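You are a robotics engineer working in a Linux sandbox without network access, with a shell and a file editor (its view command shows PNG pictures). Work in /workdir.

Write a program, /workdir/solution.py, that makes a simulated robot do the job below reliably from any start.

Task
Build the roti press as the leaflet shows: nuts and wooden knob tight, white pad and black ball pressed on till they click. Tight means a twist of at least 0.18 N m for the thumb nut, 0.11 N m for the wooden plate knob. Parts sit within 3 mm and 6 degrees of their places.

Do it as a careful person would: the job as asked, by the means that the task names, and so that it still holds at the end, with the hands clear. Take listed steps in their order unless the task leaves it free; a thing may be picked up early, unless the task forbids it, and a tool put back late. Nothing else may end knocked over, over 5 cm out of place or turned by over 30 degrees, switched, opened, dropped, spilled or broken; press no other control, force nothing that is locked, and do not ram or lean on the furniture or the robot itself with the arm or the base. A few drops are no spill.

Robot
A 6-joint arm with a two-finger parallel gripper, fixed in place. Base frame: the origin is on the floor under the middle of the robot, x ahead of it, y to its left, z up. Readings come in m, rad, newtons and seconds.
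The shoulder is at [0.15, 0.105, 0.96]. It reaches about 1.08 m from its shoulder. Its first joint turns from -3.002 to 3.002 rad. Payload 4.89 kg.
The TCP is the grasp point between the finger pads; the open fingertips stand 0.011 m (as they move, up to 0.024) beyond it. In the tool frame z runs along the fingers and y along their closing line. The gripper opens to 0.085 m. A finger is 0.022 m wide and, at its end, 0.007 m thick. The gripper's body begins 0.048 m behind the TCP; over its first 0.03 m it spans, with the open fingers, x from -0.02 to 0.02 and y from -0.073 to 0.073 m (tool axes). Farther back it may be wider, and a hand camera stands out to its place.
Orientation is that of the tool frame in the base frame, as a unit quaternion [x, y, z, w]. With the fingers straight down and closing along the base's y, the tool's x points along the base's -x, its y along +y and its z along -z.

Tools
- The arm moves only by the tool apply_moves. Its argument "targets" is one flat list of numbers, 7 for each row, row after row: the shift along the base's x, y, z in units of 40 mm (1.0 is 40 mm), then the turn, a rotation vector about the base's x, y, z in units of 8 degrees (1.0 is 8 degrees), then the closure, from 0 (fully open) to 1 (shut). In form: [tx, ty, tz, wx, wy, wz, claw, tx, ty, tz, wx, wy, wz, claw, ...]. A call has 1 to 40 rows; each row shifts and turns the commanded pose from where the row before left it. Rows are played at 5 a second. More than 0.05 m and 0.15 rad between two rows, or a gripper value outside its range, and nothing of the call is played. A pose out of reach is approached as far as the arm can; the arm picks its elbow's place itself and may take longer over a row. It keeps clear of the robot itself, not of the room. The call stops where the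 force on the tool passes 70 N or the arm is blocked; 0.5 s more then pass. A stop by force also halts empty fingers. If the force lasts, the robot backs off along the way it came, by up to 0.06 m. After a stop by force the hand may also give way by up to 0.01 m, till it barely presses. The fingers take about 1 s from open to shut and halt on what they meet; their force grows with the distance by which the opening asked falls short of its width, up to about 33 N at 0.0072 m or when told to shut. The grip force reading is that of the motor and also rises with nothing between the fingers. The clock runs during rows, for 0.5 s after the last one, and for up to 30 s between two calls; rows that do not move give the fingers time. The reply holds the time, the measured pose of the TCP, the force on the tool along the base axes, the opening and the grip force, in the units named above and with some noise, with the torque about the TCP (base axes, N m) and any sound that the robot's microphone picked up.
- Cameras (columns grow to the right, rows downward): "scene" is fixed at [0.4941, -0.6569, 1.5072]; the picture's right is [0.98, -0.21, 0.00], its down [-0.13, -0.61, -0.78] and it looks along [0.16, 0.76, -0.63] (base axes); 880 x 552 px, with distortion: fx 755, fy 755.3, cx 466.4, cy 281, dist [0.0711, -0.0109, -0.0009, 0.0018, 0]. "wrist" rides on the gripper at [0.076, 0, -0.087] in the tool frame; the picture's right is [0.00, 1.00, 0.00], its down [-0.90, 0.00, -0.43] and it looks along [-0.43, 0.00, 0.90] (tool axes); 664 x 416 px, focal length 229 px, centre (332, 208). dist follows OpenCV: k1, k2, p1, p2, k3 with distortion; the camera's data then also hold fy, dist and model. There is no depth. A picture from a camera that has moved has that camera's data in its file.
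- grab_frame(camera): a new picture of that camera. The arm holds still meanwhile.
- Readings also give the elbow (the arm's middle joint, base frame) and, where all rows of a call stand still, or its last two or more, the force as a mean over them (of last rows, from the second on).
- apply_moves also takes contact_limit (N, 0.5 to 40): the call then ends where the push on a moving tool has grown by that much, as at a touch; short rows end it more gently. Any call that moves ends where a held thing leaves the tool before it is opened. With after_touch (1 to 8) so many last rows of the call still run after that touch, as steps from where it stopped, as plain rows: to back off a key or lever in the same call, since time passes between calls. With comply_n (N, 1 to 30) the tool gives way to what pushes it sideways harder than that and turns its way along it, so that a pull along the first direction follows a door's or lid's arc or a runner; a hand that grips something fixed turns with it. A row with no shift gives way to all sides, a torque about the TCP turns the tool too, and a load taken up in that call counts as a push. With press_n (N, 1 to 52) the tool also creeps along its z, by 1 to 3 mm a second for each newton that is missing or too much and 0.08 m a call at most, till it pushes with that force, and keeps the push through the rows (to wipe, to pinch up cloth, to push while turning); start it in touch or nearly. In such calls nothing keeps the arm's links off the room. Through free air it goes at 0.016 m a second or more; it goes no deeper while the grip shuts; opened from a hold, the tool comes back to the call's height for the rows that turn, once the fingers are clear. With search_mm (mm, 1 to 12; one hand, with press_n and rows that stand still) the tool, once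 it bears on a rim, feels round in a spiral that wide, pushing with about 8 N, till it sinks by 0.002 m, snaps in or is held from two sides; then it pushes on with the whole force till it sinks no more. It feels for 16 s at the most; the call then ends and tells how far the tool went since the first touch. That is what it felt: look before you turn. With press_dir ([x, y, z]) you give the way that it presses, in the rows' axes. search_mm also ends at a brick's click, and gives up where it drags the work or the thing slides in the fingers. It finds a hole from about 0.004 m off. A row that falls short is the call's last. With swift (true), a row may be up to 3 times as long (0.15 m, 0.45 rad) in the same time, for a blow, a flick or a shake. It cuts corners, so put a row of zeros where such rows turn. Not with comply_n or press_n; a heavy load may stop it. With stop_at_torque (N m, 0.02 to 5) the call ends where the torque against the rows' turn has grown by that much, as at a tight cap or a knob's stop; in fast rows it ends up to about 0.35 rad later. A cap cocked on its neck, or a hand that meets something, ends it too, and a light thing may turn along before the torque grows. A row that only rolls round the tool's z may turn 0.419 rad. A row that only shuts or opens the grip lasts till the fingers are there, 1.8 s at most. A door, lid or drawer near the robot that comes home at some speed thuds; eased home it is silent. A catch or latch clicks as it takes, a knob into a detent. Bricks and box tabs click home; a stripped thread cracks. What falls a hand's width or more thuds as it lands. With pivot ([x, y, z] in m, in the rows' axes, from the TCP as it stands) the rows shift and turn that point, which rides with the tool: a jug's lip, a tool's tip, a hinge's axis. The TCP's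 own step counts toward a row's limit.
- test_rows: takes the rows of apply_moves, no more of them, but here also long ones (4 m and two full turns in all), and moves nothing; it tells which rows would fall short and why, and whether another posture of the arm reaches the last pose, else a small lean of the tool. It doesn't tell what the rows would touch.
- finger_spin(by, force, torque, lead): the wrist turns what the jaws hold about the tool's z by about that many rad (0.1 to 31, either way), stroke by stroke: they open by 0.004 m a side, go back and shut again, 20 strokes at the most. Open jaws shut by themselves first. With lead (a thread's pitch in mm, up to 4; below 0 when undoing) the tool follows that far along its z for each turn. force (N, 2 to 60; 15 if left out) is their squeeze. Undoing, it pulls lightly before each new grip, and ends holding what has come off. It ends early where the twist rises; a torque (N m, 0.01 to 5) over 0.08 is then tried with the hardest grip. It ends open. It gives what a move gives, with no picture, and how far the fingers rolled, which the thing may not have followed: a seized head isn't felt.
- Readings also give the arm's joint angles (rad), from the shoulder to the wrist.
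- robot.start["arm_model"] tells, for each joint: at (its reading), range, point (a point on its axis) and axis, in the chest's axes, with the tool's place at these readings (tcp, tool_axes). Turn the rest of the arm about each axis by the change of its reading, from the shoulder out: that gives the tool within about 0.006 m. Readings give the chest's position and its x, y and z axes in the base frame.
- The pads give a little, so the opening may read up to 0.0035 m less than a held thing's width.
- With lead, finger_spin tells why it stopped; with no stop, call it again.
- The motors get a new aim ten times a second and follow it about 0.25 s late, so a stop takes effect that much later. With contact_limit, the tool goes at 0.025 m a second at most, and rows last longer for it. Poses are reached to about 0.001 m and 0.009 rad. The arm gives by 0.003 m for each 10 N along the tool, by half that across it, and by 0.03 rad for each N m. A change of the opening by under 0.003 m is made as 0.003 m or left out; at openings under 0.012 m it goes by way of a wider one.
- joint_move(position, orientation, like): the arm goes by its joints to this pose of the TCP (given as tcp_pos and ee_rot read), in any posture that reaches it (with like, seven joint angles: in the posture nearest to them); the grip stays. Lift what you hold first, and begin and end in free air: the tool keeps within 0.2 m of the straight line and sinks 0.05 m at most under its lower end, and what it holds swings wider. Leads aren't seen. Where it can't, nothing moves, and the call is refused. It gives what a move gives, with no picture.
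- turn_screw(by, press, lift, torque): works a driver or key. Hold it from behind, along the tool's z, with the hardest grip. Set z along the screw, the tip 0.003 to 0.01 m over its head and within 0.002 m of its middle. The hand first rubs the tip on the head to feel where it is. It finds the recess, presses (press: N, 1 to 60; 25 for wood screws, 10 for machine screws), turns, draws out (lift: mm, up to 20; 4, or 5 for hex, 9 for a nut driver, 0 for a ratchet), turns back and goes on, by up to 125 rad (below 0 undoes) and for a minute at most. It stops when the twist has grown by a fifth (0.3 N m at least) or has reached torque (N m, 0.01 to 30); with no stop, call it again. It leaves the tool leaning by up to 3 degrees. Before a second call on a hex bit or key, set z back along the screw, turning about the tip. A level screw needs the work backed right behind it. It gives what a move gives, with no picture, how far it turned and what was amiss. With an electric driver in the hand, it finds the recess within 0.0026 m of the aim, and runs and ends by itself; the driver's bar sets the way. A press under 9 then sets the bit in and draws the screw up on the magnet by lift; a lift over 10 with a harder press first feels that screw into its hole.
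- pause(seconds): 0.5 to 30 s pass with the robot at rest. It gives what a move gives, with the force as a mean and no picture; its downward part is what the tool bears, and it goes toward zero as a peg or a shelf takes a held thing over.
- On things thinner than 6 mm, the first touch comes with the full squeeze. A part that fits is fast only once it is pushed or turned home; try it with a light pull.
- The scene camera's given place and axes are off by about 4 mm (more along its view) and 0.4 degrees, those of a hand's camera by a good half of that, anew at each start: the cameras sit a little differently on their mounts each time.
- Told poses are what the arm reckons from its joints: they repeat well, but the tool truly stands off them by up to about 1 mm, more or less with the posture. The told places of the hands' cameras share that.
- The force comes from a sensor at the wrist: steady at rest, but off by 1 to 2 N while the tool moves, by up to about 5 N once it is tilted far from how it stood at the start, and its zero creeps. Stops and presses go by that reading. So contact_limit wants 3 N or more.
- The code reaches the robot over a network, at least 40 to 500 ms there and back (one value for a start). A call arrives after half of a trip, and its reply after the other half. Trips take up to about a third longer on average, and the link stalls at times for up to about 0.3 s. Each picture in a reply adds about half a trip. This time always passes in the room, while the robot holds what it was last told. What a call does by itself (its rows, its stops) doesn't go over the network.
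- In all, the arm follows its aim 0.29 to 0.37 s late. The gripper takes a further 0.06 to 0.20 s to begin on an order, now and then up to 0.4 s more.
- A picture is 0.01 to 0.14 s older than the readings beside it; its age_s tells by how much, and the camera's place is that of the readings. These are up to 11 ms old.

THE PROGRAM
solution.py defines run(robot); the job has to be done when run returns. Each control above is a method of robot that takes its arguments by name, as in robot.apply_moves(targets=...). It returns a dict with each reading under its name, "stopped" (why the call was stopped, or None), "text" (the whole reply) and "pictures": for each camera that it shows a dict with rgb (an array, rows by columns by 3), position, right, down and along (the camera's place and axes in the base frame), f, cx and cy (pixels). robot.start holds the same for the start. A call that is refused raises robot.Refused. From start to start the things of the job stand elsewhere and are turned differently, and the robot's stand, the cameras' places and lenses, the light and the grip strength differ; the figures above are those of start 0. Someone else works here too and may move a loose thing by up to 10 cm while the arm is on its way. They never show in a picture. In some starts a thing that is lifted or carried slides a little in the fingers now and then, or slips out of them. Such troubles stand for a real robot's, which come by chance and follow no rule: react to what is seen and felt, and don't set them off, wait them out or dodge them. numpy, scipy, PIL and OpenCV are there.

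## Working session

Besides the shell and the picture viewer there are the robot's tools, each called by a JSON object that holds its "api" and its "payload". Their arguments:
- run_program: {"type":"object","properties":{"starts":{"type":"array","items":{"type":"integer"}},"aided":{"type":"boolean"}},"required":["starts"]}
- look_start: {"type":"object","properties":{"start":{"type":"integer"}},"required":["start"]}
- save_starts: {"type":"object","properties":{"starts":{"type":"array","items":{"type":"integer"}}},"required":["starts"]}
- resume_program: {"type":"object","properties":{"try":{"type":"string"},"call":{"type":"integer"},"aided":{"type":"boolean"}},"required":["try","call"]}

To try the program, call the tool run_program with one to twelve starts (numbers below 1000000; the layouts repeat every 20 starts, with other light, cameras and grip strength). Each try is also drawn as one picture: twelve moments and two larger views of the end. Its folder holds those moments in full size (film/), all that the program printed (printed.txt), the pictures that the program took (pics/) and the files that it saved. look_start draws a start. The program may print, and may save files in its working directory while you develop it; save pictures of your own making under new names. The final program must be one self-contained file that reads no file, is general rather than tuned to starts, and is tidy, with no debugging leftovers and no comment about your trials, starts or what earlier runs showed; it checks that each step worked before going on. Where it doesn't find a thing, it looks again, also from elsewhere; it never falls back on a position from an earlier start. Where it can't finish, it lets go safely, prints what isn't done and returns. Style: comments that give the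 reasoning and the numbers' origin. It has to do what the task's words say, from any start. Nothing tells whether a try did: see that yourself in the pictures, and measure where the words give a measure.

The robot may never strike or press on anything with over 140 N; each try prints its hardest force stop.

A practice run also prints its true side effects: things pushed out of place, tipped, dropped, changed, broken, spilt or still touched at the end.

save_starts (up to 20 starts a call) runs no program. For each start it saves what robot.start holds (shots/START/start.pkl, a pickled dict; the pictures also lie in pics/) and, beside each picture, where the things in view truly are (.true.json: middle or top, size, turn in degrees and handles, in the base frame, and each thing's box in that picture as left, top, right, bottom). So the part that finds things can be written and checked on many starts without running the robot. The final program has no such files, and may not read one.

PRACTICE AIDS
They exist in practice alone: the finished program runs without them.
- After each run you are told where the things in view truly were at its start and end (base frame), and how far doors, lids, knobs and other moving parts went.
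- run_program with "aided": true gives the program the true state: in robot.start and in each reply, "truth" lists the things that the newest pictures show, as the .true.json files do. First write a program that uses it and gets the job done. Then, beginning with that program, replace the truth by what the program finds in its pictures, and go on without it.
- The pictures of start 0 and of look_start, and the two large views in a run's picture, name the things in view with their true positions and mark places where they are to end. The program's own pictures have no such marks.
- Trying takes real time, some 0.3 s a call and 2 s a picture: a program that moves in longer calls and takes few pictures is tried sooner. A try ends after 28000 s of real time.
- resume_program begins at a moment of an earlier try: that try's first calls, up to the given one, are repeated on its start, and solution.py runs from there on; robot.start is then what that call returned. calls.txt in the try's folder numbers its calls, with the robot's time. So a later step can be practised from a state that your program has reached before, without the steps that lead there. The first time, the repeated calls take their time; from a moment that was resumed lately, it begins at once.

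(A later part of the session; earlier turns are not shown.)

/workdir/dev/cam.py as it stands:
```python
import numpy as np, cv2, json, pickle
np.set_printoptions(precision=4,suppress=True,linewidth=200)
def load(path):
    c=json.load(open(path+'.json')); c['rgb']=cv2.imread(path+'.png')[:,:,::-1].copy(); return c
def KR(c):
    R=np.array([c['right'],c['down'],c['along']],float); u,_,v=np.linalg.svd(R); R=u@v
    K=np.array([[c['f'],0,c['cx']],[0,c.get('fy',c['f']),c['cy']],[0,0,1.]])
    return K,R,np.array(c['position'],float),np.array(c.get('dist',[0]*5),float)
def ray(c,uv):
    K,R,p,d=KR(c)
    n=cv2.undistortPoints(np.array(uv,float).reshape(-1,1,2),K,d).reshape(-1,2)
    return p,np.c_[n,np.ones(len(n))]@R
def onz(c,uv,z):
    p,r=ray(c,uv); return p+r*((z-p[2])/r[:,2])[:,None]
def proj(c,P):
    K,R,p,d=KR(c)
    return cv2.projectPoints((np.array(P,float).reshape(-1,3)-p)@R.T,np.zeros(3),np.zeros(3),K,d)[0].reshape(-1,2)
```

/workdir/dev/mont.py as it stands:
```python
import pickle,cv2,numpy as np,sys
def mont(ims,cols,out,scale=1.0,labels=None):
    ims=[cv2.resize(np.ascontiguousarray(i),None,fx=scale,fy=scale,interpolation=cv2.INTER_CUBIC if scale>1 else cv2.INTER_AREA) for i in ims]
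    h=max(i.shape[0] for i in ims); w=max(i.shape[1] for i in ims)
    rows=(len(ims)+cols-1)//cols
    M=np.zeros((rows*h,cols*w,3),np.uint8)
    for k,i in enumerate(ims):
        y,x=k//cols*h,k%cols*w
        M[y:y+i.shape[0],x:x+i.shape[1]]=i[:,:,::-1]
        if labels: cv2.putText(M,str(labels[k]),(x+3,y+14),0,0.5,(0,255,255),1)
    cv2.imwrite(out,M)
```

View /workdir/v/a.png

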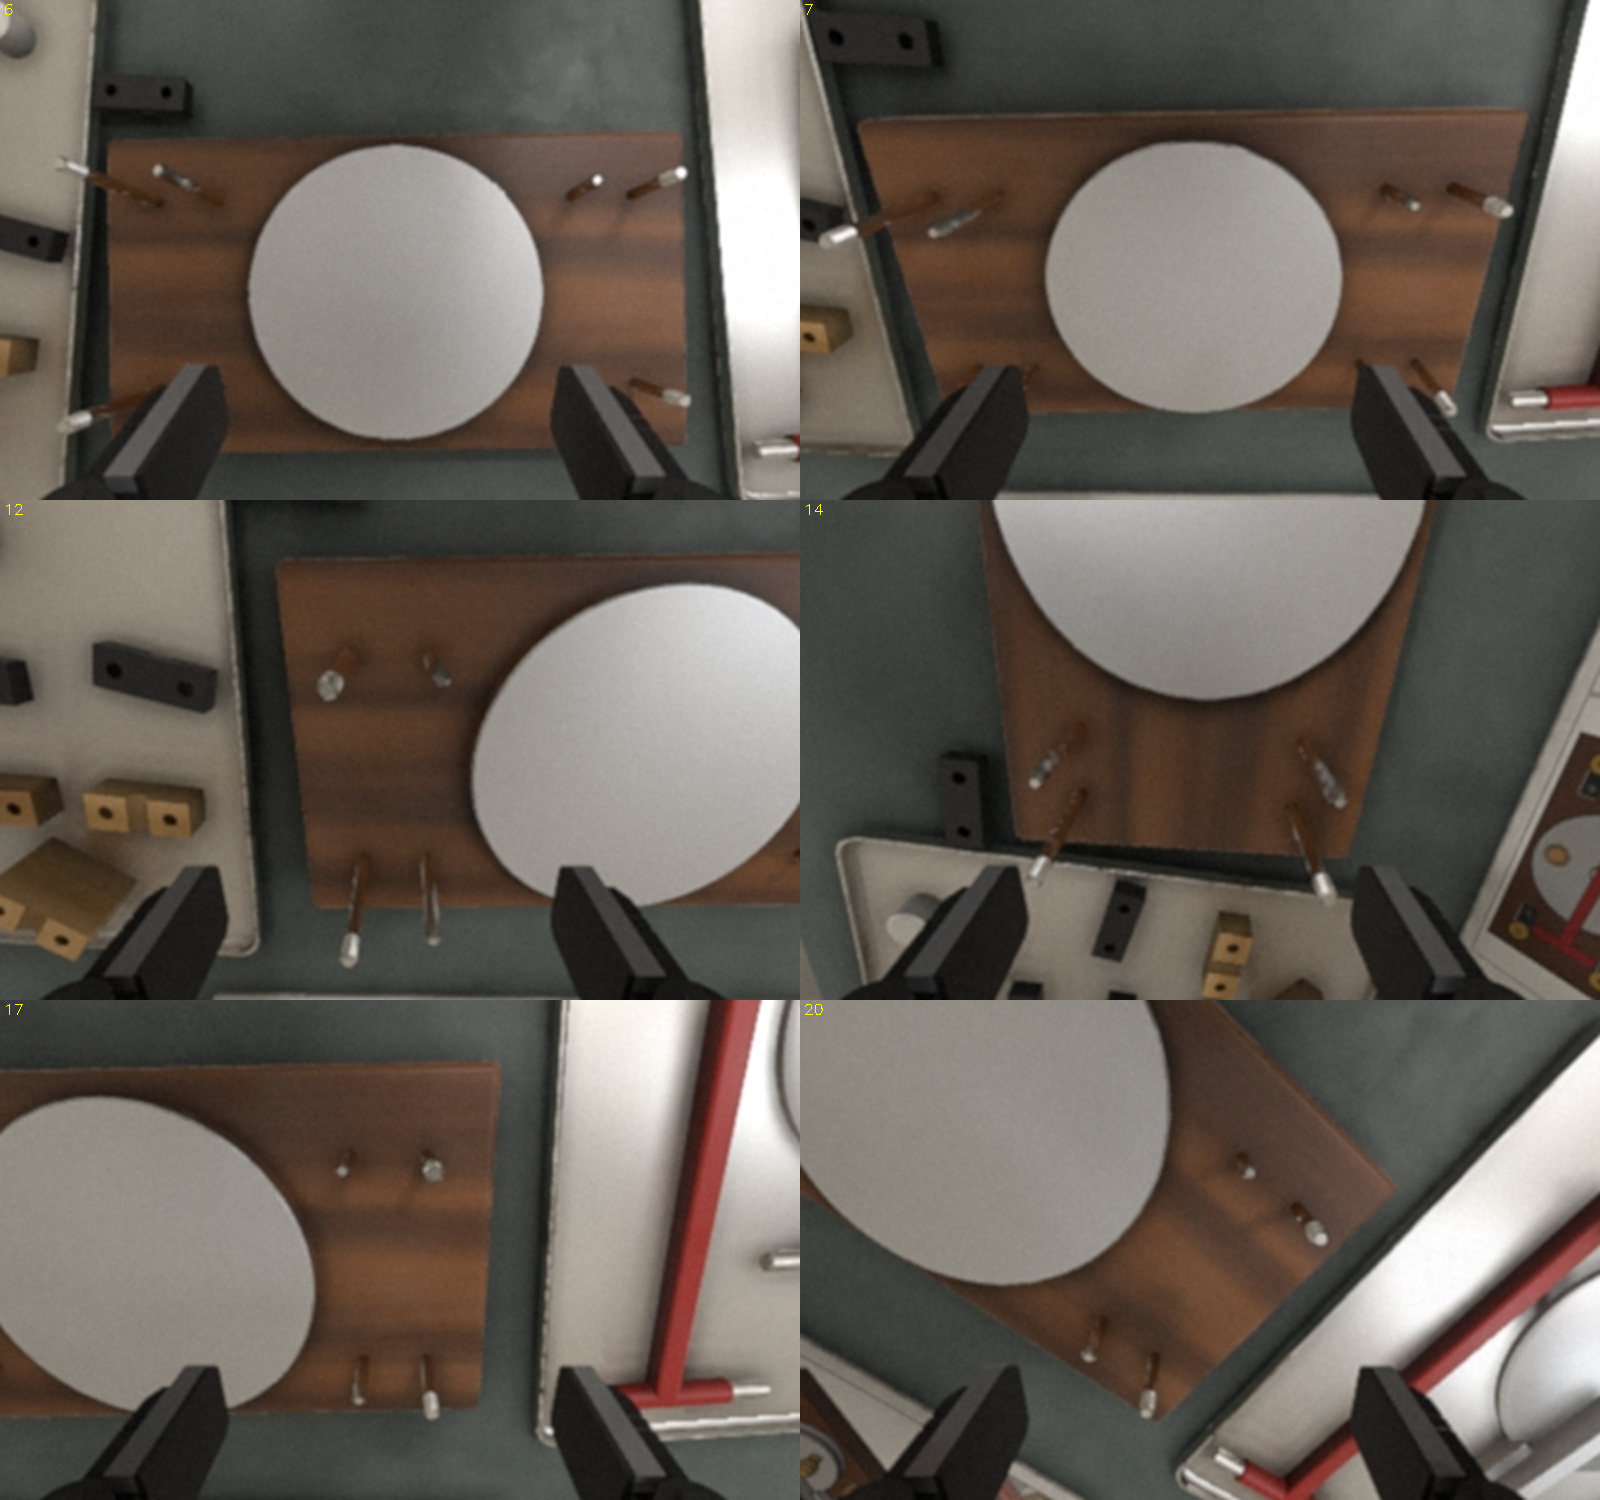

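View /workdir/v/b.png

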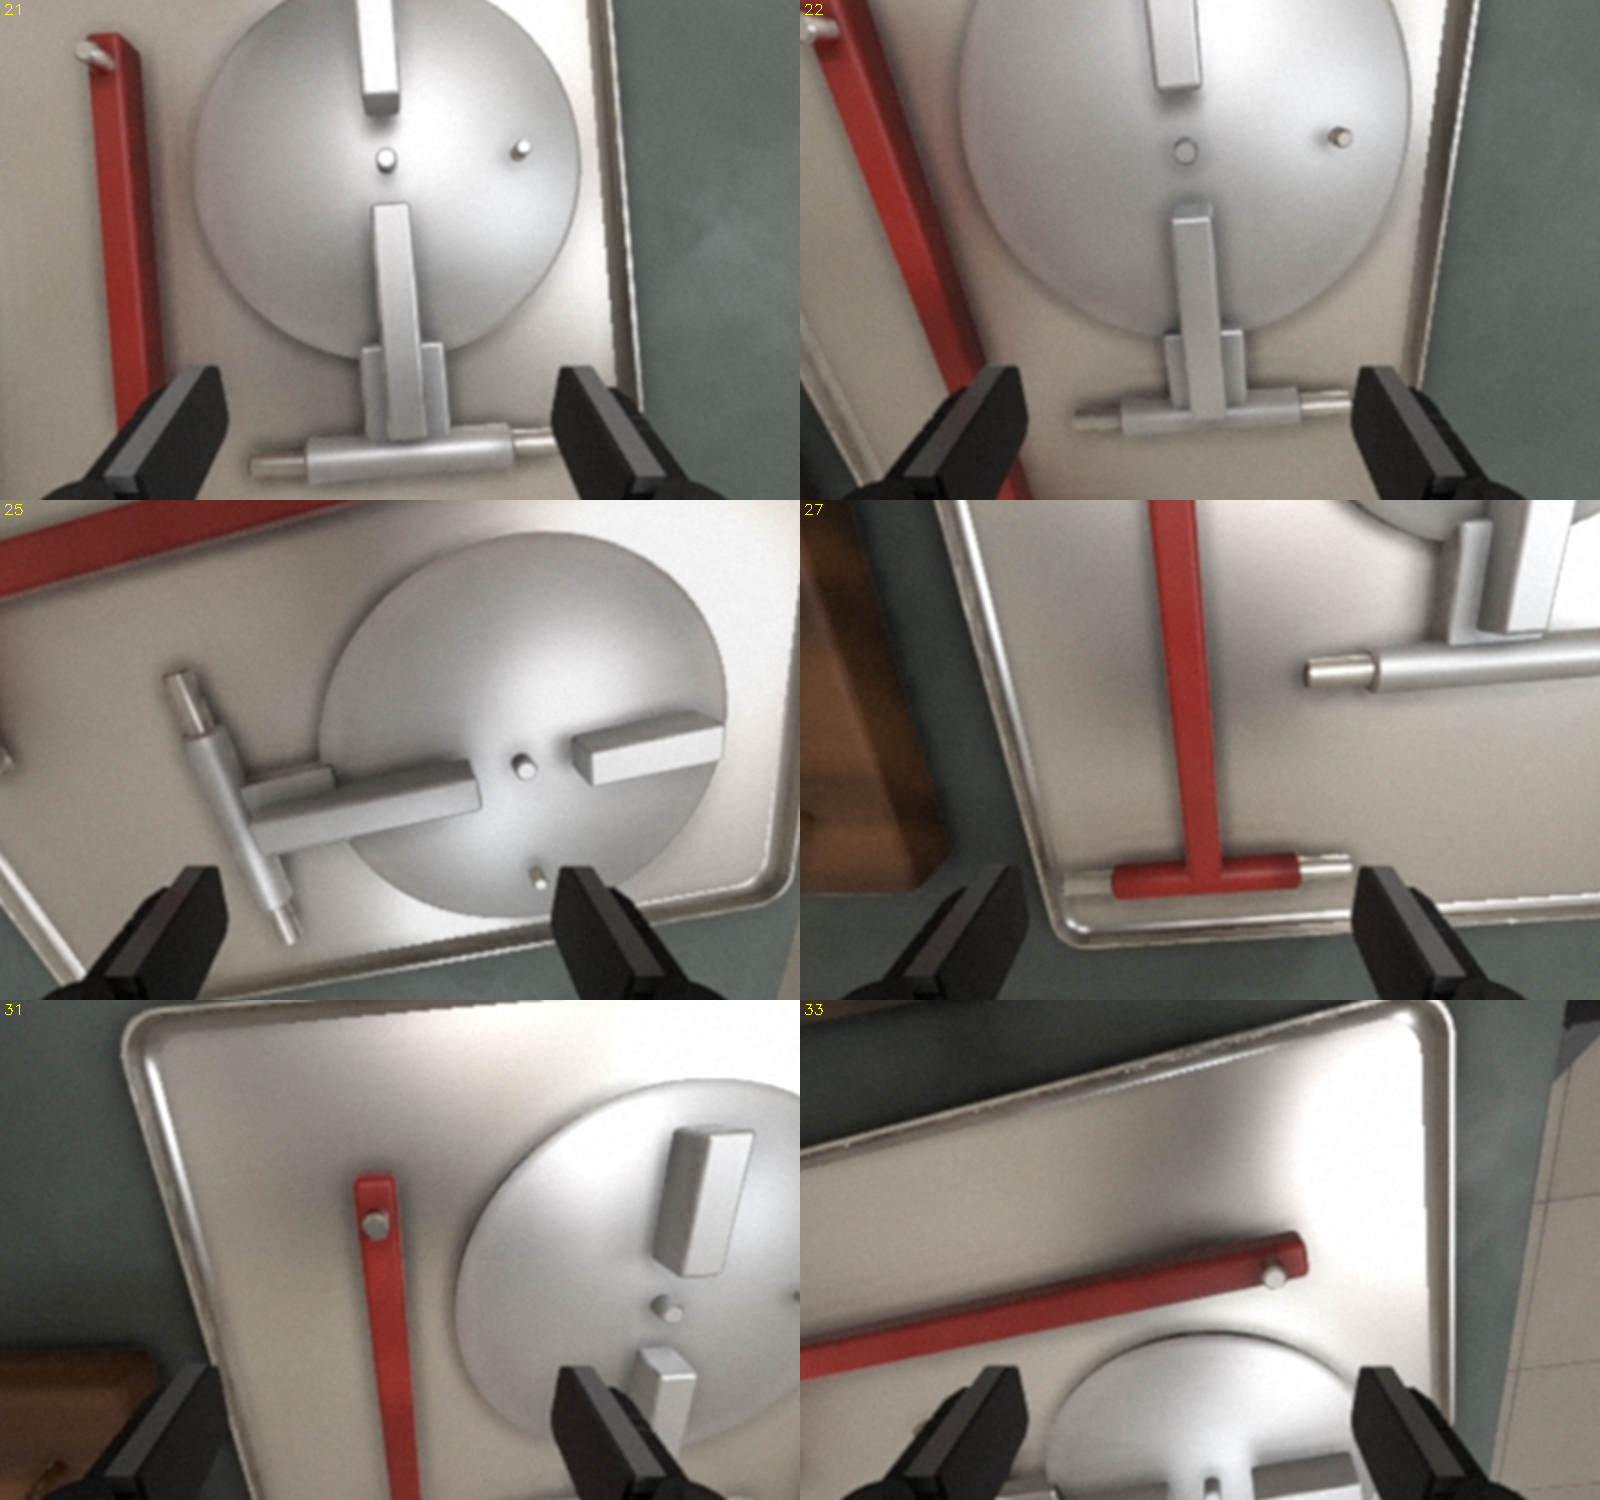

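View /workdir/v/c.png

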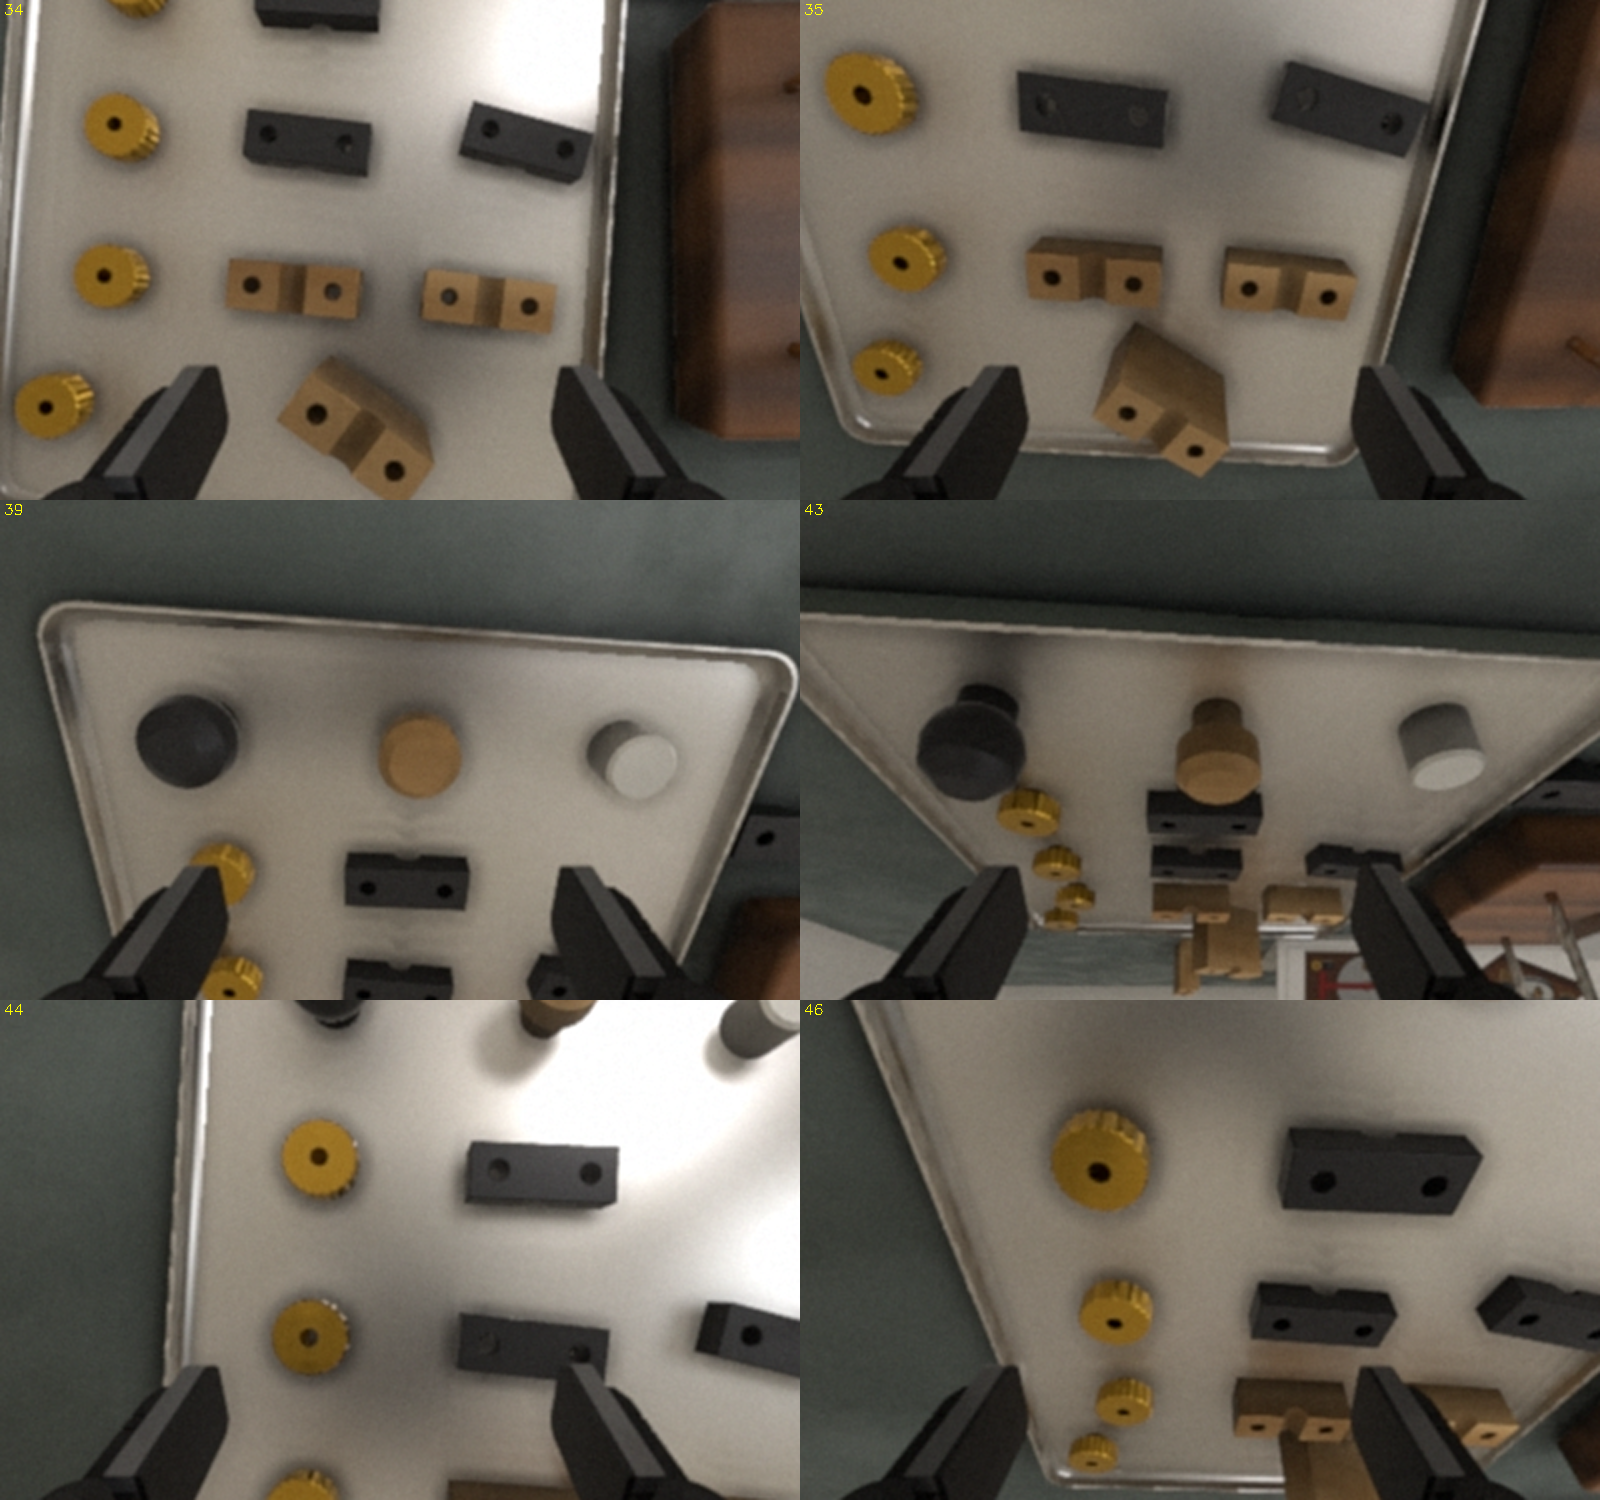

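```bash
cd /workdir; mkdir -p src; cat > src/00_head.py <<'EOF'
import cv2
import numpy as np
from scipy.spatial import ConvexHull
from scipy.spatial.transform import Rotation

MM = 0.001
DEG = np.pi / 180
UP = np.array([0.0, 0.0, 1.0])
EOF
cat > src/10_geom.py <<'EOF'


# ---------------------------------------------------------------- poses and shapes
# A pose is a 4 x 4 matrix that takes a thing's own axes to the robot's base frame.

def pose(at=(0, 0, 0), turn=(0, 0, 0)):
    """The pose with its origin at a point, turned by a rotation vector."""
    T = np.eye(4)
    T[:3, :3] = Rotation.from_rotvec(turn).as_matrix()
    T[:3, 3] = at
    return T


def flat(at, yaw=0.0):
    return pose(at, (0, 0, yaw))


def shifted(T, by):
    return pose(by) @ T


def inverse(T):
    return np.linalg.inv(T)


def apply(T, points):
    return np.asarray(points, float) @ T[:3, :3].T + T[:3, 3]


def yaw_of(T):
    return np.arctan2(T[1, 0], T[0, 0])


def tilt_of(T):
    return np.arccos(np.clip(T[2, 2], -1, 1))


def turn_between(A, B):
    """The rotation vector, in base axes, that turns pose A into pose B."""
    return Rotation.from_matrix(B[:3, :3] @ A[:3, :3].T).as_rotvec()


def wrap(angle, period=2 * np.pi):
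    return (angle + period / 2) % period - period / 2


def unit(v):
    return v / np.maximum(np.linalg.norm(v, axis=-1, keepdims=True), 1e-12)


def heading(yaw):
    return np.array([np.cos(yaw), np.sin(yaw), 0.0])


class Shape:
    """Convex solids, and points along the lines on them that can show as edges in a picture.

    The builders take millimetres.  Each edge point keeps its direction and the normals of the two
    faces that meet there: a crease shows if either faces the camera, a smooth seam only where it
    is the outline.
    """

    def __init__(self, spacing=2.0):
        self.spacing = spacing
        self.edge_rows = np.zeros((0, 13))
        self.planes, self.corners = [], []

    def line(self, a, b, n1=UP, n2=UP, crease=True):
        a, b = np.array(a, float), np.array(b, float)
        count = max(1, round(np.linalg.norm(b - a) / self.spacing))
        along = a + (b - a) * ((np.arange(count) + 0.5) / count)[:, None]
        rest = np.tile(np.r_[unit(b - a), n1, n2, crease], (count, 1))
        self.edge_rows = np.vstack([self.edge_rows, np.c_[along * MM, rest]])
        return self

    def loop(self, points, normal=UP):
        for a, b in zip(points, np.roll(points, -1, 0)):
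            self.line(a, b, normal, normal)
        return self

    def hole(self, x, y, z, radius, normal=UP):
        return self.loop(circle(radius, z, 16) + [x, y, 0], normal)

    def loft(self, rings):
        """A convex solid through rings of equally many corners."""
        rings = np.array(rings, float)
        middle = rings.mean((0, 1))
        following = np.roll(rings, -1, 1)

        def outward(normal, on):
            return unit(normal) * np.sign(np.sum(normal * (on - middle), -1, keepdims=True))

        sides = outward(np.cross(following[:-1] - rings[1:], following[1:] - rings[:-1]), rings[1:])
        ends = [outward(np.cross(r - r.mean(0), f - r.mean(0)).sum(0), r[0]) + 0 * r
                for r, f in ((rings[0], following[0]), (rings[-1], following[-1]))]
        faces = np.concatenate([ends[:1], sides, ends[1:]])
        for k, m in np.ndindex(rings.shape[:2]):
            seams = [(following[k, m], faces[k, m], faces[k + 1, m])]
            if k + 1 < len(rings):
                seams.append((rings[k + 1, m], sides[k, m - 1], sides[k, m]))
            for end, n1, n2 in seams:
                # Faces that meet at over 40 degrees differ enough in shade to show their seam.
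                self.line(rings[k, m], end, n1, n2, n1 @ n2 < np.cos(40 * DEG))
        corners = rings.reshape(-1, 3) * MM
        self.corners.append(corners)
        self.planes.append(np.unique(ConvexHull(corners).equations.round(6), axis=0))
        return self

    def box(self, x0, x1, y0, y1, z0, z1):
        return self.loft([[(x0, y0, z), (x1, y0, z), (x1, y1, z), (x0, y1, z)] for z in (z0, z1)])

    def lathe(self, profile, x=0, y=0, sides=32):
        """A round solid about an upright axis; the profile is (radius, height) pairs."""
        return self.loft([circle(r, z, sides) + [x, y, 0] for r, z in profile])

    def roller(self, x, z, radius, y0, y1):
        """A cylinder that lies along y."""
        return self.loft([circle(radius, y, 24)[:, [0, 2, 1]] + [x, 0, z] for y in (y0, y1)])

    def hides(self, eye, points):
        """Which points lie behind the solids as seen from the eye (all in the shape's own axes)."""
        hidden = np.zeros(len(points), bool)
        for planes in self.planes:
            # The solid is shrunk by 0.15 mm, so that it does not hide its own edges.
            start = planes[:, :3] @ eye + planes[:, 3] + 0.15 * MM
            rate = (points - eye) @ planes[:, :3].T
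            cut = -start / np.where(np.abs(rate) < 1e-12, 1e-12, rate)
            enters = np.where(rate < 0, cut, 0).max(1)
            hidden |= enters < np.where(rate >= 0, cut, 1).min(1).clip(max=1)
        return hidden

    def edges(self, eye):
        """The edge points that show from the eye, and their directions."""
        rows = self.edge_rows
        towards = eye - rows[:, :3]
        front1 = np.sum(towards * rows[:, 6:9], 1) > 0
        front2 = np.sum(towards * rows[:, 9:12], 1) > 0
        rows = rows[(front1 != front2) | (front1 & (rows[:, 12] > 0))]
        rows = rows[~self.hides(eye, rows[:, :3])]
        return rows[:, :3], rows[:, 3:6]


def circle(radius, z, sides):
    angles = np.arange(sides) * 2 * np.pi / sides
    return np.c_[radius * np.cos(angles), radius * np.sin(angles), np.full(sides, float(z))]
EOF
cat > dev/m0.py <<'EOF'
import sys; sys.path.insert(0,'/workdir/dev')
from cam import *
from mont import *
L=pickle.load(open('runs/003_start4/log.pkl','rb'))
def tri(obs):
    A=[];b=[]
    for i,(u,v) in obs:
        p,r=ray(L[i]['cam'],[[u,v]]); r=r[0]/np.linalg.norm(r[0]); M=np.eye(3)-np.outer(r,r); A.append(M); b.append(M@p)
    return np.linalg.lstsq(np.vstack(A),np.hstack(b),rcond=None)[0]
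def mp(I,k,x,y): # montage pixel -> (pic, uv)
    return I[k],((x-800*(k%2))/2+132-.25,(y-500*(k//2))/2+60-.25)
def loc(P,c,yaw):
    d=P-np.array(c); a=np.radians(yaw); return np.round(1000*np.array([d[0]*np.cos(a)+d[1]*np.sin(a),-d[0]*np.sin(a)+d[1]*np.cos(a),d[2]]),1)
I=[6,7,12,14,17,20]; B=([0.482,0.326,0.74],-44)
f=lambda n,*o: print(n,loc(tri([mp(I,*x) for x in o]),*B))
f('tall stud',(0,60,162),(1,826,240),(2,329,688),(3,1037,876))
f('tall pin',(0,158,170),(1,934,233),(2,446,681),(3,1034,783))
f('tall foot',(0,158,203),(2,350,652),(3,1080,793))
f('low stud',(0,681,173),(1,1505,210),(4,435,1170),(5,1320,1238))
f('low pin',(0,597,181),(1,1415,205),(4,342,1170),(5,1250,1172))
f('corner',(0,682,133),(1,1523,120),(4,497,1072),(5,1385,1195))
I=[21,22,25,27,31,33]; B=([0.17,0.511,0.744],-131)
f('peg',(0,386,158),(1,1185,151),(2,527,770),(4,675,1314))
f('stud',(0,523,148),(1,1344,137),(2,541,884))
f('rib a',(0,363,94),(1,1157,89),(2,592,763),(4,681,1277))
f('rib a2',(0,398,92),(1,1199,86),(2,595,785),(4,720,1275))
f('rib a far',(2,723,727),(4,712,1133))
f('rib b',(0,374,205),(1,1174,219),(2,475,783),(4,662,1378))
f('rib b end',(0,388,439),(1,1193,419),(2,250,825))
f('tongue',(0,363,348),(1,1165,337),(2,330,768))
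f('axle end',(0,249,465),(1,1073,420),(2,180,676),(3,1307,674))
f('barrel end',(0,307,460),(1,1121,417),(2,203,735),(3,1375,671))
B=([0.278,0.484,0.744],49)
f('lever peg',(0,86,48),(4,376,1225),(5,1273,1278))
f('lever corner',(0,90,37),(4,358,1187),(5,1302,1245))
I=[34,35,39,43,44,46]; B=([0,0,0.744],0)
f('ball top',(2,172,752),(3,968,785))
f('knob top',(2,418,767),(3,1218,785))
f('pad top',(2,643,767),(3,1447,770))
EOF
python3 dev/m0.py
```

```text
tall stud [128.1 -55.1 103.7]
tall pin [ 95.  -54.6  96.4]
tall foot [128.9 -55.4  32. ]
low stud [-123.5  -53.2   76.2]
low pin [-91.  -53.1  66.4]
corner [-148.8  -83.3   35.4]
peg [23.6  2.6 16.9]
stud [ 23.7 -48.1  15.9]
rib a [42.4  8.2 28.4]
rib a2 [42.7 -3.1 27.4]
rib a far [85.2  5.  21.5]
rib b [ 4.1  7.8 27.2]
rib b end [-76.6   9.1  27.3]
tongue [-46.7  17.6  12.1]
axle end [-85.3  62.   14.1]
barrel end [-85.4  40.5  14.5]
lever peg [-115.1   -4.1   27.4]
lever corner [-125.6   -9.1   17.2]
ball top [637.8 -65.1  33. ]
knob top [587.6  -4.9  28.3]
pad top [534.3  53.5  19.9]
```

```bash
cd /workdir; python3 -c "
import sys; sys.path.insert(0,'dev')
from mont import *
L=pickle.load(open('runs/003_start4/log.pkl','rb'))
I=[22,47,49,51,53]
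g=lambda a:(255*(a/255.)**0.6).astype(np.uint8)
ims=[g(L[i]['cam']['rgb'][176:416]) for i in I]
s=pickle.load(open('shots/6/start.pkl','rb'))['pictures']['scene']['rgb'][0:140,500:660]
s2=pickle.load(open('shots/0/start.pkl','rb'))['pictures']['scene']['rgb'][140:380,100:340]
ims.append(g(np.hstack([cv2.resize(s,(274,240),interpolation=cv2.INTER_CUBIC),s2])))
mont(ims,2,'v/a.png',1.3,I+['s'])
from scipy.spatial.transform import Rotation as R
for l in L[6:40:4]:
    c=l['cam']; Rt=R.from_quat(l['q']); print(np.round(Rt.inv().apply(c['position']-np.array(l['tcp'])),4),np.round(Rt.inv().apply(c['along']),4),np.round(Rt.inv().apply(c['right']),4),c['age_s'])
"
```

```text
[ 0.0767  0.0001 -0.0866] [-4.310e-01 -4.000e-04  9.024e-01] [3.e-04 1.e+00 5.e-04] 0.021
[ 0.0763  0.0007 -0.0873] [-4.304e-01  6.000e-04  9.027e-01] [ 7.e-04  1.e+00 -2.e-04] 0.048
[ 0.0755 -0.001  -0.0867] [-0.4289  0.0016  0.9033] [ 2.1e-03  1.0e+00 -8.0e-04] 0.04
[ 0.0766 -0.001  -0.0869] [-0.431   0.0011  0.9024] [ 1.0e-04  1.0e+00 -1.1e-03] 0.041
[ 0.0768 -0.0001 -0.0867] [-4.312e-01  5.000e-04  9.023e-01] [ 9.e-04  1.e+00 -3.e-04] 0.041
[ 0.0765 -0.0003 -0.0863] [-4.313e-01  8.000e-04  9.022e-01] [-1.e-04  1.e+00 -1.e-03] 0.025
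[ 0.0765 -0.0001 -0.0867] [-0.4302  0.0018  0.9027] [ 0.0014  1.     -0.0013] 0.029
[ 0.0769 -0.0001 -0.0863] [-4.324e-01  3.000e-04  9.017e-01] [-1.e-04  1.e+00 -2.e-04] 0.031
[ 0.0764 -0.0002 -0.0866] [-0.4306  0.0011  0.9026] [ 6.e-04  1.e+00 -1.e-03] 0.046
```

View /workdir/v/a.png

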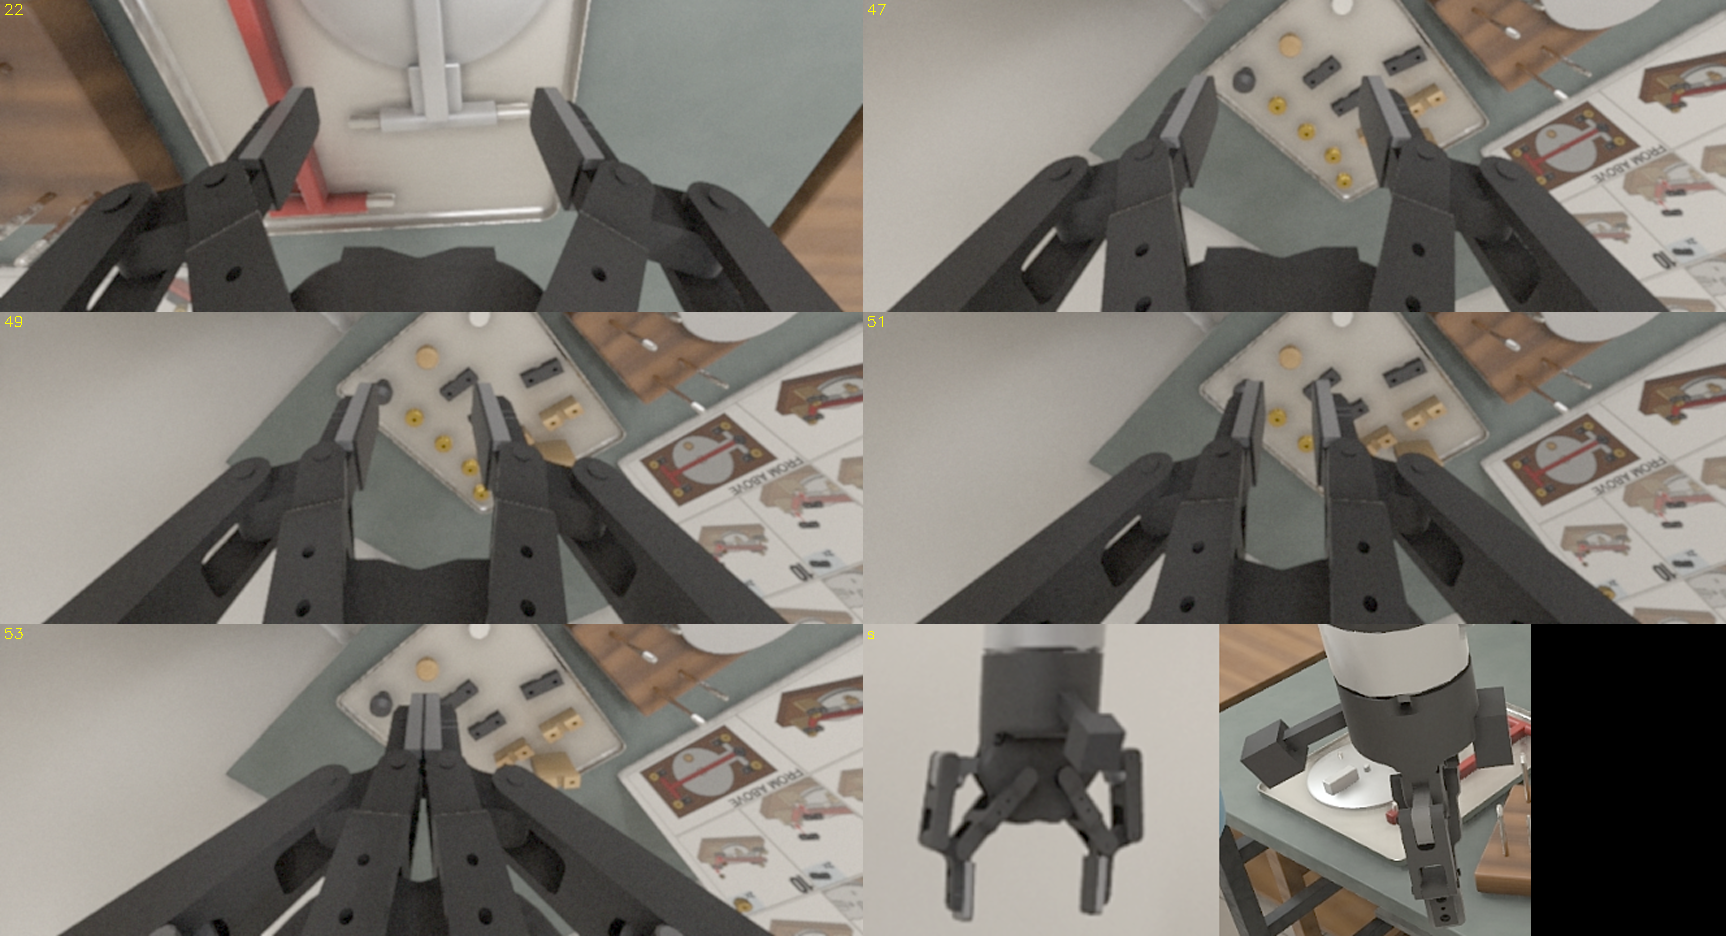

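```bash
cd /workdir; cat > src/30_view.py <<'EOF'


# ---------------------------------------------------------------- pictures

class View:
    """One picture with its camera.  'mount' corrects the told place of the camera."""

    def __init__(self, picture, mount=None, opening=None):
        axes = np.array([picture[k] for k in ("right", "down", "along")], float).T
        self.told = pose(picture["position"], Rotation.from_matrix(axes).as_rotvec())
        self.set_mount(np.eye(4) if mount is None else mount)
        self.focal = np.array([picture["f"], picture.get("fy", picture["f"])], float)
        # The told centre counts from the picture's corner, array indices from the first pixel's middle.
        self.centre = np.array([picture["cx"], picture["cy"]], float) - 0.5
        self.dist = np.array(picture.get("dist", np.zeros(5)), float)
        self.rgb = np.asarray(picture["rgb"], np.float32)
        self.smooth = cv2.GaussianBlur(self.rgb, (0, 0), 0.6)
        self.slope = [cv2.Scharr(self.smooth, -1, dx, 1 - dx) / 32 for dx in (1, 0)]
        self.opening = opening
        self.clear = np.zeros(self.rgb.shape[:2], bool)
        self.clear[3:-3, 3:-3] = True
        if opening is not None:
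            self.tool = self.told @ inverse(CAMERA_ON_TOOL)
            self.clear &= ~self.outline(hand_shape(opening), self.tool, grow=2)

    def set_mount(self, mount):
        self.pose = self.told @ mount
        self.eye = self.pose[:3, 3]

    def project(self, points, camera=None):
        camera = self.pose if camera is None else camera
        local = (np.asarray(points, float) - camera[:3, 3]) @ camera[:3, :3]
        depth = np.maximum(local[..., 2], 5 * MM)
        x, y = local[..., 0] / depth, local[..., 1] / depth
        if self.dist.any():
            k1, k2, p1, p2, k3 = self.dist
            r2 = np.minimum(x * x + y * y, 3.0)   # the lens formula folds back far outside the picture
            scale = 1 + r2 * (k1 + r2 * (k2 + r2 * k3))
            x, y = (x * scale + 2 * p1 * x * y + p2 * (r2 + 2 * x * x),
                    y * scale + 2 * p2 * x * y + p1 * (r2 + 2 * y * y))
        return np.stack([x, y], -1) * self.focal + self.centre

    def on_level(self, pixels, height):
        """Where the rays through these pixels meet a level plane."""
        xy = (np.asarray(pixels, float).reshape(-1, 1, 2) - self.centre) / self.focal
        xy = cv2.undistortPoints(xy, np.eye(3), self.dist).reshape(-1, 2)
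        rays = np.c_[xy, np.ones(len(xy))] @ self.pose[:3, :3].T
        return self.eye + rays * ((height - self.eye[2]) / np.minimum(rays[:, 2], -0.02))[:, None]

    def pixel_size(self, point):
        return np.linalg.norm(point - self.eye) / self.focal[0]

    def pick(self, image, pixels):
        """The image's values at the nearest pixels; off the picture, those of its border."""
        at = np.rint(pixels).astype(int)
        return image[at[..., 1].clip(0, image.shape[0] - 1), at[..., 0].clip(0, image.shape[1] - 1)]

    def outline(self, shape, T, grow=0):
        """The pixels that a shape covers."""
        mask = np.zeros(self.rgb.shape[:2], np.uint8)
        for corners in shape.corners:
            hull = cv2.convexHull((self.project(apply(T, corners)).clip(-3e4, 3e4) * 8).astype(np.int32))
            cv2.fillConvexPoly(mask, hull, 1, shift=3)
        if grow:
            mask = cv2.dilate(mask, np.ones((2 * grow + 1, 2 * grow + 1), np.uint8))
        return mask > 0

    def edges(self, shape, T, others=(), masked=True):
        """A shape's edge points in sight: in its own axes, as pixels, and the way across each edge."""
        own, along = shape.edges(apply(inverse(T), self.eye))
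        points = apply(T, own)
        pixels = self.project(points)
        keep = self.pick(self.clear, pixels) if masked else np.ones(len(own), bool)
        for other, place in others:
            back = inverse(place)
            keep &= ~other.hides(apply(back, self.eye), apply(back, points))
        step = self.project(apply(T, own + 0.1 * MM * along)) - pixels
        return own[keep], pixels[keep], unit(step[keep, ::-1] * [1, -1])

    def contrast(self, pixels, across):
        """How sharply the colour changes across an edge there, as a share of the brightness per pixel."""
        def sample(image):
            flat_map = pixels.reshape(len(pixels), -1, 2).astype(np.float32)
            found = cv2.remap(image, flat_map, None, cv2.INTER_CUBIC, borderMode=cv2.BORDER_REPLICATE)
            return found.reshape(pixels.shape[:-1] + (3,))

        change = sample(self.slope[0]) * across[..., :1] + sample(self.slope[1]) * across[..., 1:]
        return np.linalg.norm(change, axis=-1), sample(self.smooth).mean(-1)

    def match(self, pixels, across, reach):
        """For each edge point: how far across it the picture's edge lies (px), and a weight 0..1."""
        steps = np.arange(-reach - 0.5, reach + 0.6, 0.5)
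        change, light = self.contrast(pixels[:, None] + steps[:, None] * across[:, None], across[:, None])
        before, here, after = change[:, :-2], change[:, 1:-1], change[:, 2:]
        peaks = np.where((here > before) & (here >= after), here, 0)
        best = (peaks * np.exp(-0.5 * (steps[1:-1] / reach) ** 2)).argmax(1)
        before, here, after, peak = (a[np.arange(len(best)), best] for a in (before, here, after, peaks))
        offset = steps[best + 1] + 0.25 * (after - before) / np.maximum(2 * here - before - after, 1e-6)
        # Grain and wood pattern stay under about 3 % a pixel; the parts' edges reach 10 % and more.
        share = peak / (light[np.arange(len(best)), best + 1] + 20)
        return np.where(peak > 0, offset, 0), np.clip((share - 0.025) / 0.08, 0, 1)


def adjust(scene, spreads, reaches=(3, 2, 1.5, 1.5), masked=True):
    """Finds the numbers x for which the shapes' edges fall on those in the pictures.

    scene(x) lists (view, camera pose, shape, pose, hiding things); 'spreads' are the sizes that
    the numbers are expected to have.  Returns x and the share of the edges that were found.
    """
    spreads = np.asarray(spreads, float)
    x, support = np.zeros(len(spreads)), 0.0
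    for reach in reaches:
        matches = []
        for view, camera, shape, T, others in scene(x):
            view.pose, view.eye = camera, camera[:3, 3]
            own, pixels, across = view.edges(shape, T, others, masked)
            offset, weight = view.match(pixels, across, reach) if len(own) else np.zeros((2, 0))
            matches.append((own, pixels + offset[:, None] * across, across, weight))
        weight = np.concatenate([m[3] for m in matches])
        if len(weight) < 8:
            return x, 0.0

        def misses(x):
            return np.concatenate([np.sum((view.project(apply(T, own), camera) - seen) * across, 1)
                                   for (view, camera, _, T, _), (own, seen, across, _) in zip(scene(x), matches)])

        miss = misses(x)
        slopes = np.array([(misses(x + d) - miss) / 1e-3 for d in np.diag(spreads) * 1e-3]).T
        step = np.zeros(len(x))
        for _ in range(4):
            # Neighbouring points err alike, so each counts as if it were good to 1 px only.
            trust = weight / (1 + ((miss + slopes @ step) / (0.3 * reach)) ** 2)
            step = -np.linalg.solve(slopes.T @ (slopes * trust[:, None]) + np.eye(len(x)),
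                                    slopes.T @ (trust * miss) + x / spreads)
        x = x + step * spreads
        support = np.mean(np.minimum(2 * weight, 1) * (np.abs(miss + slopes @ step) < 0.9))
    return x, support
EOF
cat > dev/fitdims.py <<'EOF'
import sys,os; sys.path.insert(0,'/workdir/dev')
for f in ('00_head','10_geom'): exec(open(f'/workdir/src/{f}.py').read())
CAMERA_ON_TOOL=pose((0.0764,0,-0.0867),(Rotation.from_euler('y',-25.53,degrees=True)*Rotation.from_euler('z',90,degrees=True)).as_rotvec())
def tip(w): return 11+np.sqrt(57.5**2-(w/2-5.5)**2)-44
def hand_shape(w):
    w=w*1000; t=tip(w); S=Shape(50)
    for s in (1,-1):
        r=lambda x,y0,y1,z:[(-x,s*y0,z),(x,s*y0,z),(x,s*y1,z),(-x,s*y1,z)]
        S.loft([r(11,w/2,w/2+7.5,t),r(11,w/2,w/2+19,t-38)])
        S.loft([r(20,w/2-1,w/2+40,t-38),r(20,0,75,-70)])
    return S
exec(open('/workdir/src/30_view.py').read())
from mont import *
np.set_printoptions(precision=3,suppress=True,linewidth=200)
def overlay(v,items,pad=12,scale=3,size=None):
    P=np.vstack([v.edges(S,T,masked=False)[1] for S,T in items])
    lo=np.maximum(P.min(0)-pad,0).astype(int); hi=np.minimum(P.max(0)+pad,v.rgb.shape[1::-1]).astype(int)
    im=v.rgb[lo[1]:hi[1],lo[0]:hi[0]]; im=(255*(im/255)**0.7).astype(np.uint8)
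    if size: scale=min(size[0]/im.shape[1],size[1]/im.shape[0])
    im=cv2.resize(im,None,fx=scale,fy=scale,interpolation=cv2.INTER_CUBIC)
    for p in P: cv2.circle(im,tuple(np.rint(((p-lo+.5)*scale-.5)*4).astype(int)),3,(0,255,0),-1,cv2.LINE_AA,2)
    return im
def fitdims(make,dims,free,Ts,views,mount,fit_mount=False,iters=(4,3,2,2,1.5,1.5,1.5),dofs=(0,1,5),extra=None):
    """dev only: joint fit of dimensions, poses and mount; each view gets a small shift of its own"""
    dims=dict(dims); Ts=[T.copy() for T in Ts]; mount=mount.copy(); nv=len(views); sh=np.zeros((nv,3))
    for reach in iters:
        S=make(dims); Sd=[make({**dims,k:dims[k]+1e-3}) for k in free]
        rowsJ=[];rowsr=[];rowsw=[]; n=len(free)+6*len(Ts)+6+3*nv
        for iv,v in enumerate(views):
            v.pose=shifted(v.told@mount,sh[iv]); v.eye=v.pose[:3,3]
            for it,T in enumerate(Ts):
                own,pix,ac=v.edges(S,T)
                if len(own)<5: continue
                from scipy.spatial import cKDTree
                idx=cKDTree(S.edge_rows[:,:3]).query(own)[1]
                off,w=v.match(pix,ac,reach); J=np.zeros((len(own),n))
                d=lambda P,cam=None: np.sum((v.project(P,cam)-pix)*ac,1)
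                for k,s in enumerate(Sd):
                    if len(s.edge_rows)==len(S.edge_rows): J[:,k]=d(apply(T,s.edge_rows[idx,:3]))/1e-3
                for k in range(6):
                    e=np.zeros(6); e[k]=1e-6; D=pose(e[:3],e[3:]); u=1e3 if k<3 else DEG*1e6
                    if k in dofs: J[:,len(free)+6*it+k]=d(apply(T@D,own))*u
                    if fit_mount: J[:,len(free)+6*len(Ts)+k]=d(apply(T,own),v.pose@D)*u
                    if k<3: J[:,n-3*nv+3*iv+k]=d(apply(T,own),D@v.pose)*u
                rowsJ.append(J);rowsr.append(off);rowsw.append(w)
        J=np.vstack(rowsJ);r=np.hstack(rowsr);w=np.hstack(rowsw); x=np.zeros(n)
        pr=np.r_[np.full(n-3*nv,0.2),np.full(3*nv,200.)]; x0=np.r_[np.zeros(n-3*nv),sh.ravel()*1e3]
        for _ in range(5):
            t=w/(1+((r-J@x)/(0.3*reach))**2); x=np.linalg.solve(J.T@(J*t[:,None])+np.diag(pr),J.T@(t*r)-pr*x0)
        for k,key in enumerate(free): dims[key]+=x[k]
        f=lambda y:pose(y[:3]*MM,y[3:6]*DEG)
        for it in range(len(Ts)): Ts[it]=Ts[it]@f(x[len(free)+6*it:])
        mount=mount@f(x[len(free)+6*len(Ts):]); sh+=x[n-3*nv:].reshape(-1,3)*MM
    print('rms',np.sqrt(np.sum(t*(r-J@x)**2)/t.sum()).round(3),'shift',(sh.std(0)*1e3),{k:round(float(dims[k]),2) for k in free})
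    for T in Ts: print('  ',T[:3,3]*1e3,round(np.degrees(yaw_of(T)),2),round(np.degrees(tilt_of(T)),2))
    return dims,Ts,mount
EOF
cat > dev/m1.py <<'EOF'
exec(open('/workdir/dev/fitdims.py').read())
L=pickle.load(open('runs/003_start4/log.pkl','rb'))
for i in (47,49,51,53):
    l=L[i]; v=View(l['cam']); X=inverse(pose(l['tcp'],Rotation.from_quat(l['q']).as_rotvec()))@v.told; print(X[:3,3]*1e3,np.degrees(turn_between(X,CAMERA_ON_TOOL)))
V=[View(l['cam'],None,l['w']) if l['name']=='wrist' else None for l in L]
def base(d):
    S=Shape(3)
    S.loop([(-d['a'],-d['b'],d['h']),(d['a'],-d['b'],d['h']),(d['a'],d['b'],d['h']),(-d['a'],d['b'],d['h'])])
    S.loop(circle(d['r'],d['hd'],64)+[d['dx'],0,0])
    for s in (1,-1):
        S.lathe([(d['rs'],d['ht']-10),(d['rs'],d['ht'])],d['xt'],s*d['yt'],16)
        S.lathe([(d['rs'],d['hl']-10),(d['rs'],d['hl'])],d['xl'],s*d['yl'],16)
        S.lathe([(d['rp'],d['pt']-10),(d['rp'],d['pt'])],d['xpt'],s*d['yt'],16)
        S.lathe([(d['rp'],d['pl']-6),(d['rp'],d['pl'])],d['xpl'],s*d['yl'],16)
    return S
d=dict(a=155,b=85,h=32,r=75,hd=42,dx=0,rs=3,rp=2.5,ht=104,hl=76,xt=126,xl=-126,yt=53,yl=53,pt=96,pl=67,xpt=94,xpl=-94)
T=flat([0.482,0.326,0.74],-44*DEG)
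d,Ts,m=fitdims(base,d,['h','hd'],[T],V[6:21],np.eye(4),True,iters=(6,5,4,3,3),dofs=(0,1,2,5))
d,Ts,m=fitdims(base,d,[k for k in d if k!='ht'],Ts,V[6:21],m,True,dofs=(0,1,2,5))
print(m[:3,3]*1e3,np.degrees(turn_between(np.eye(4),m))); np.save('dev/mount4.npy',m)
mont([overlay(V[i],[(base(d),Ts[0])],size=(800,500)) for i in (7,12,14,17)],2,'v/a.png')
EOF
python3 dev/m1.py
```

```text
[ 76.326  -0.9   -87.153] [ 0.042 -0.058  0.052]
[ 76.326  -0.9   -87.153] [ 0.045 -0.064  0.055]
[ 76.326  -0.9   -87.153] [ 0.048 -0.064  0.053]
[ 76.326  -0.9   -87.153] [ 0.045 -0.064  0.052]
rms 0.612 shift [0.073 0.055 0.063] {'h': 32.25, 'hd': 45.82}
   [480.856 324.567 737.688] -44.13 0.0
rms 0.325 shift [0.052 0.035 0.031] {'a': 154.96, 'b': 84.8, 'h': 31.6, 'r': 74.95, 'hd': 44.94, 'dx': -0.17, 'rs': 3.06, 'rp': 1.68, 'hl': 76.23, 'xt': 125.87, 'xl': -126.03, 'yt': 50.01, 'yl': 49.96, 'pt': 95.0, 'pl': 67.26, 'xpt': 93.88, 'xpl': -94.05}
   [480.948 324.561 738.958] -44.14 0.0
[2.504 0.747 2.446] [-0.151  0.116 -0.141]
```

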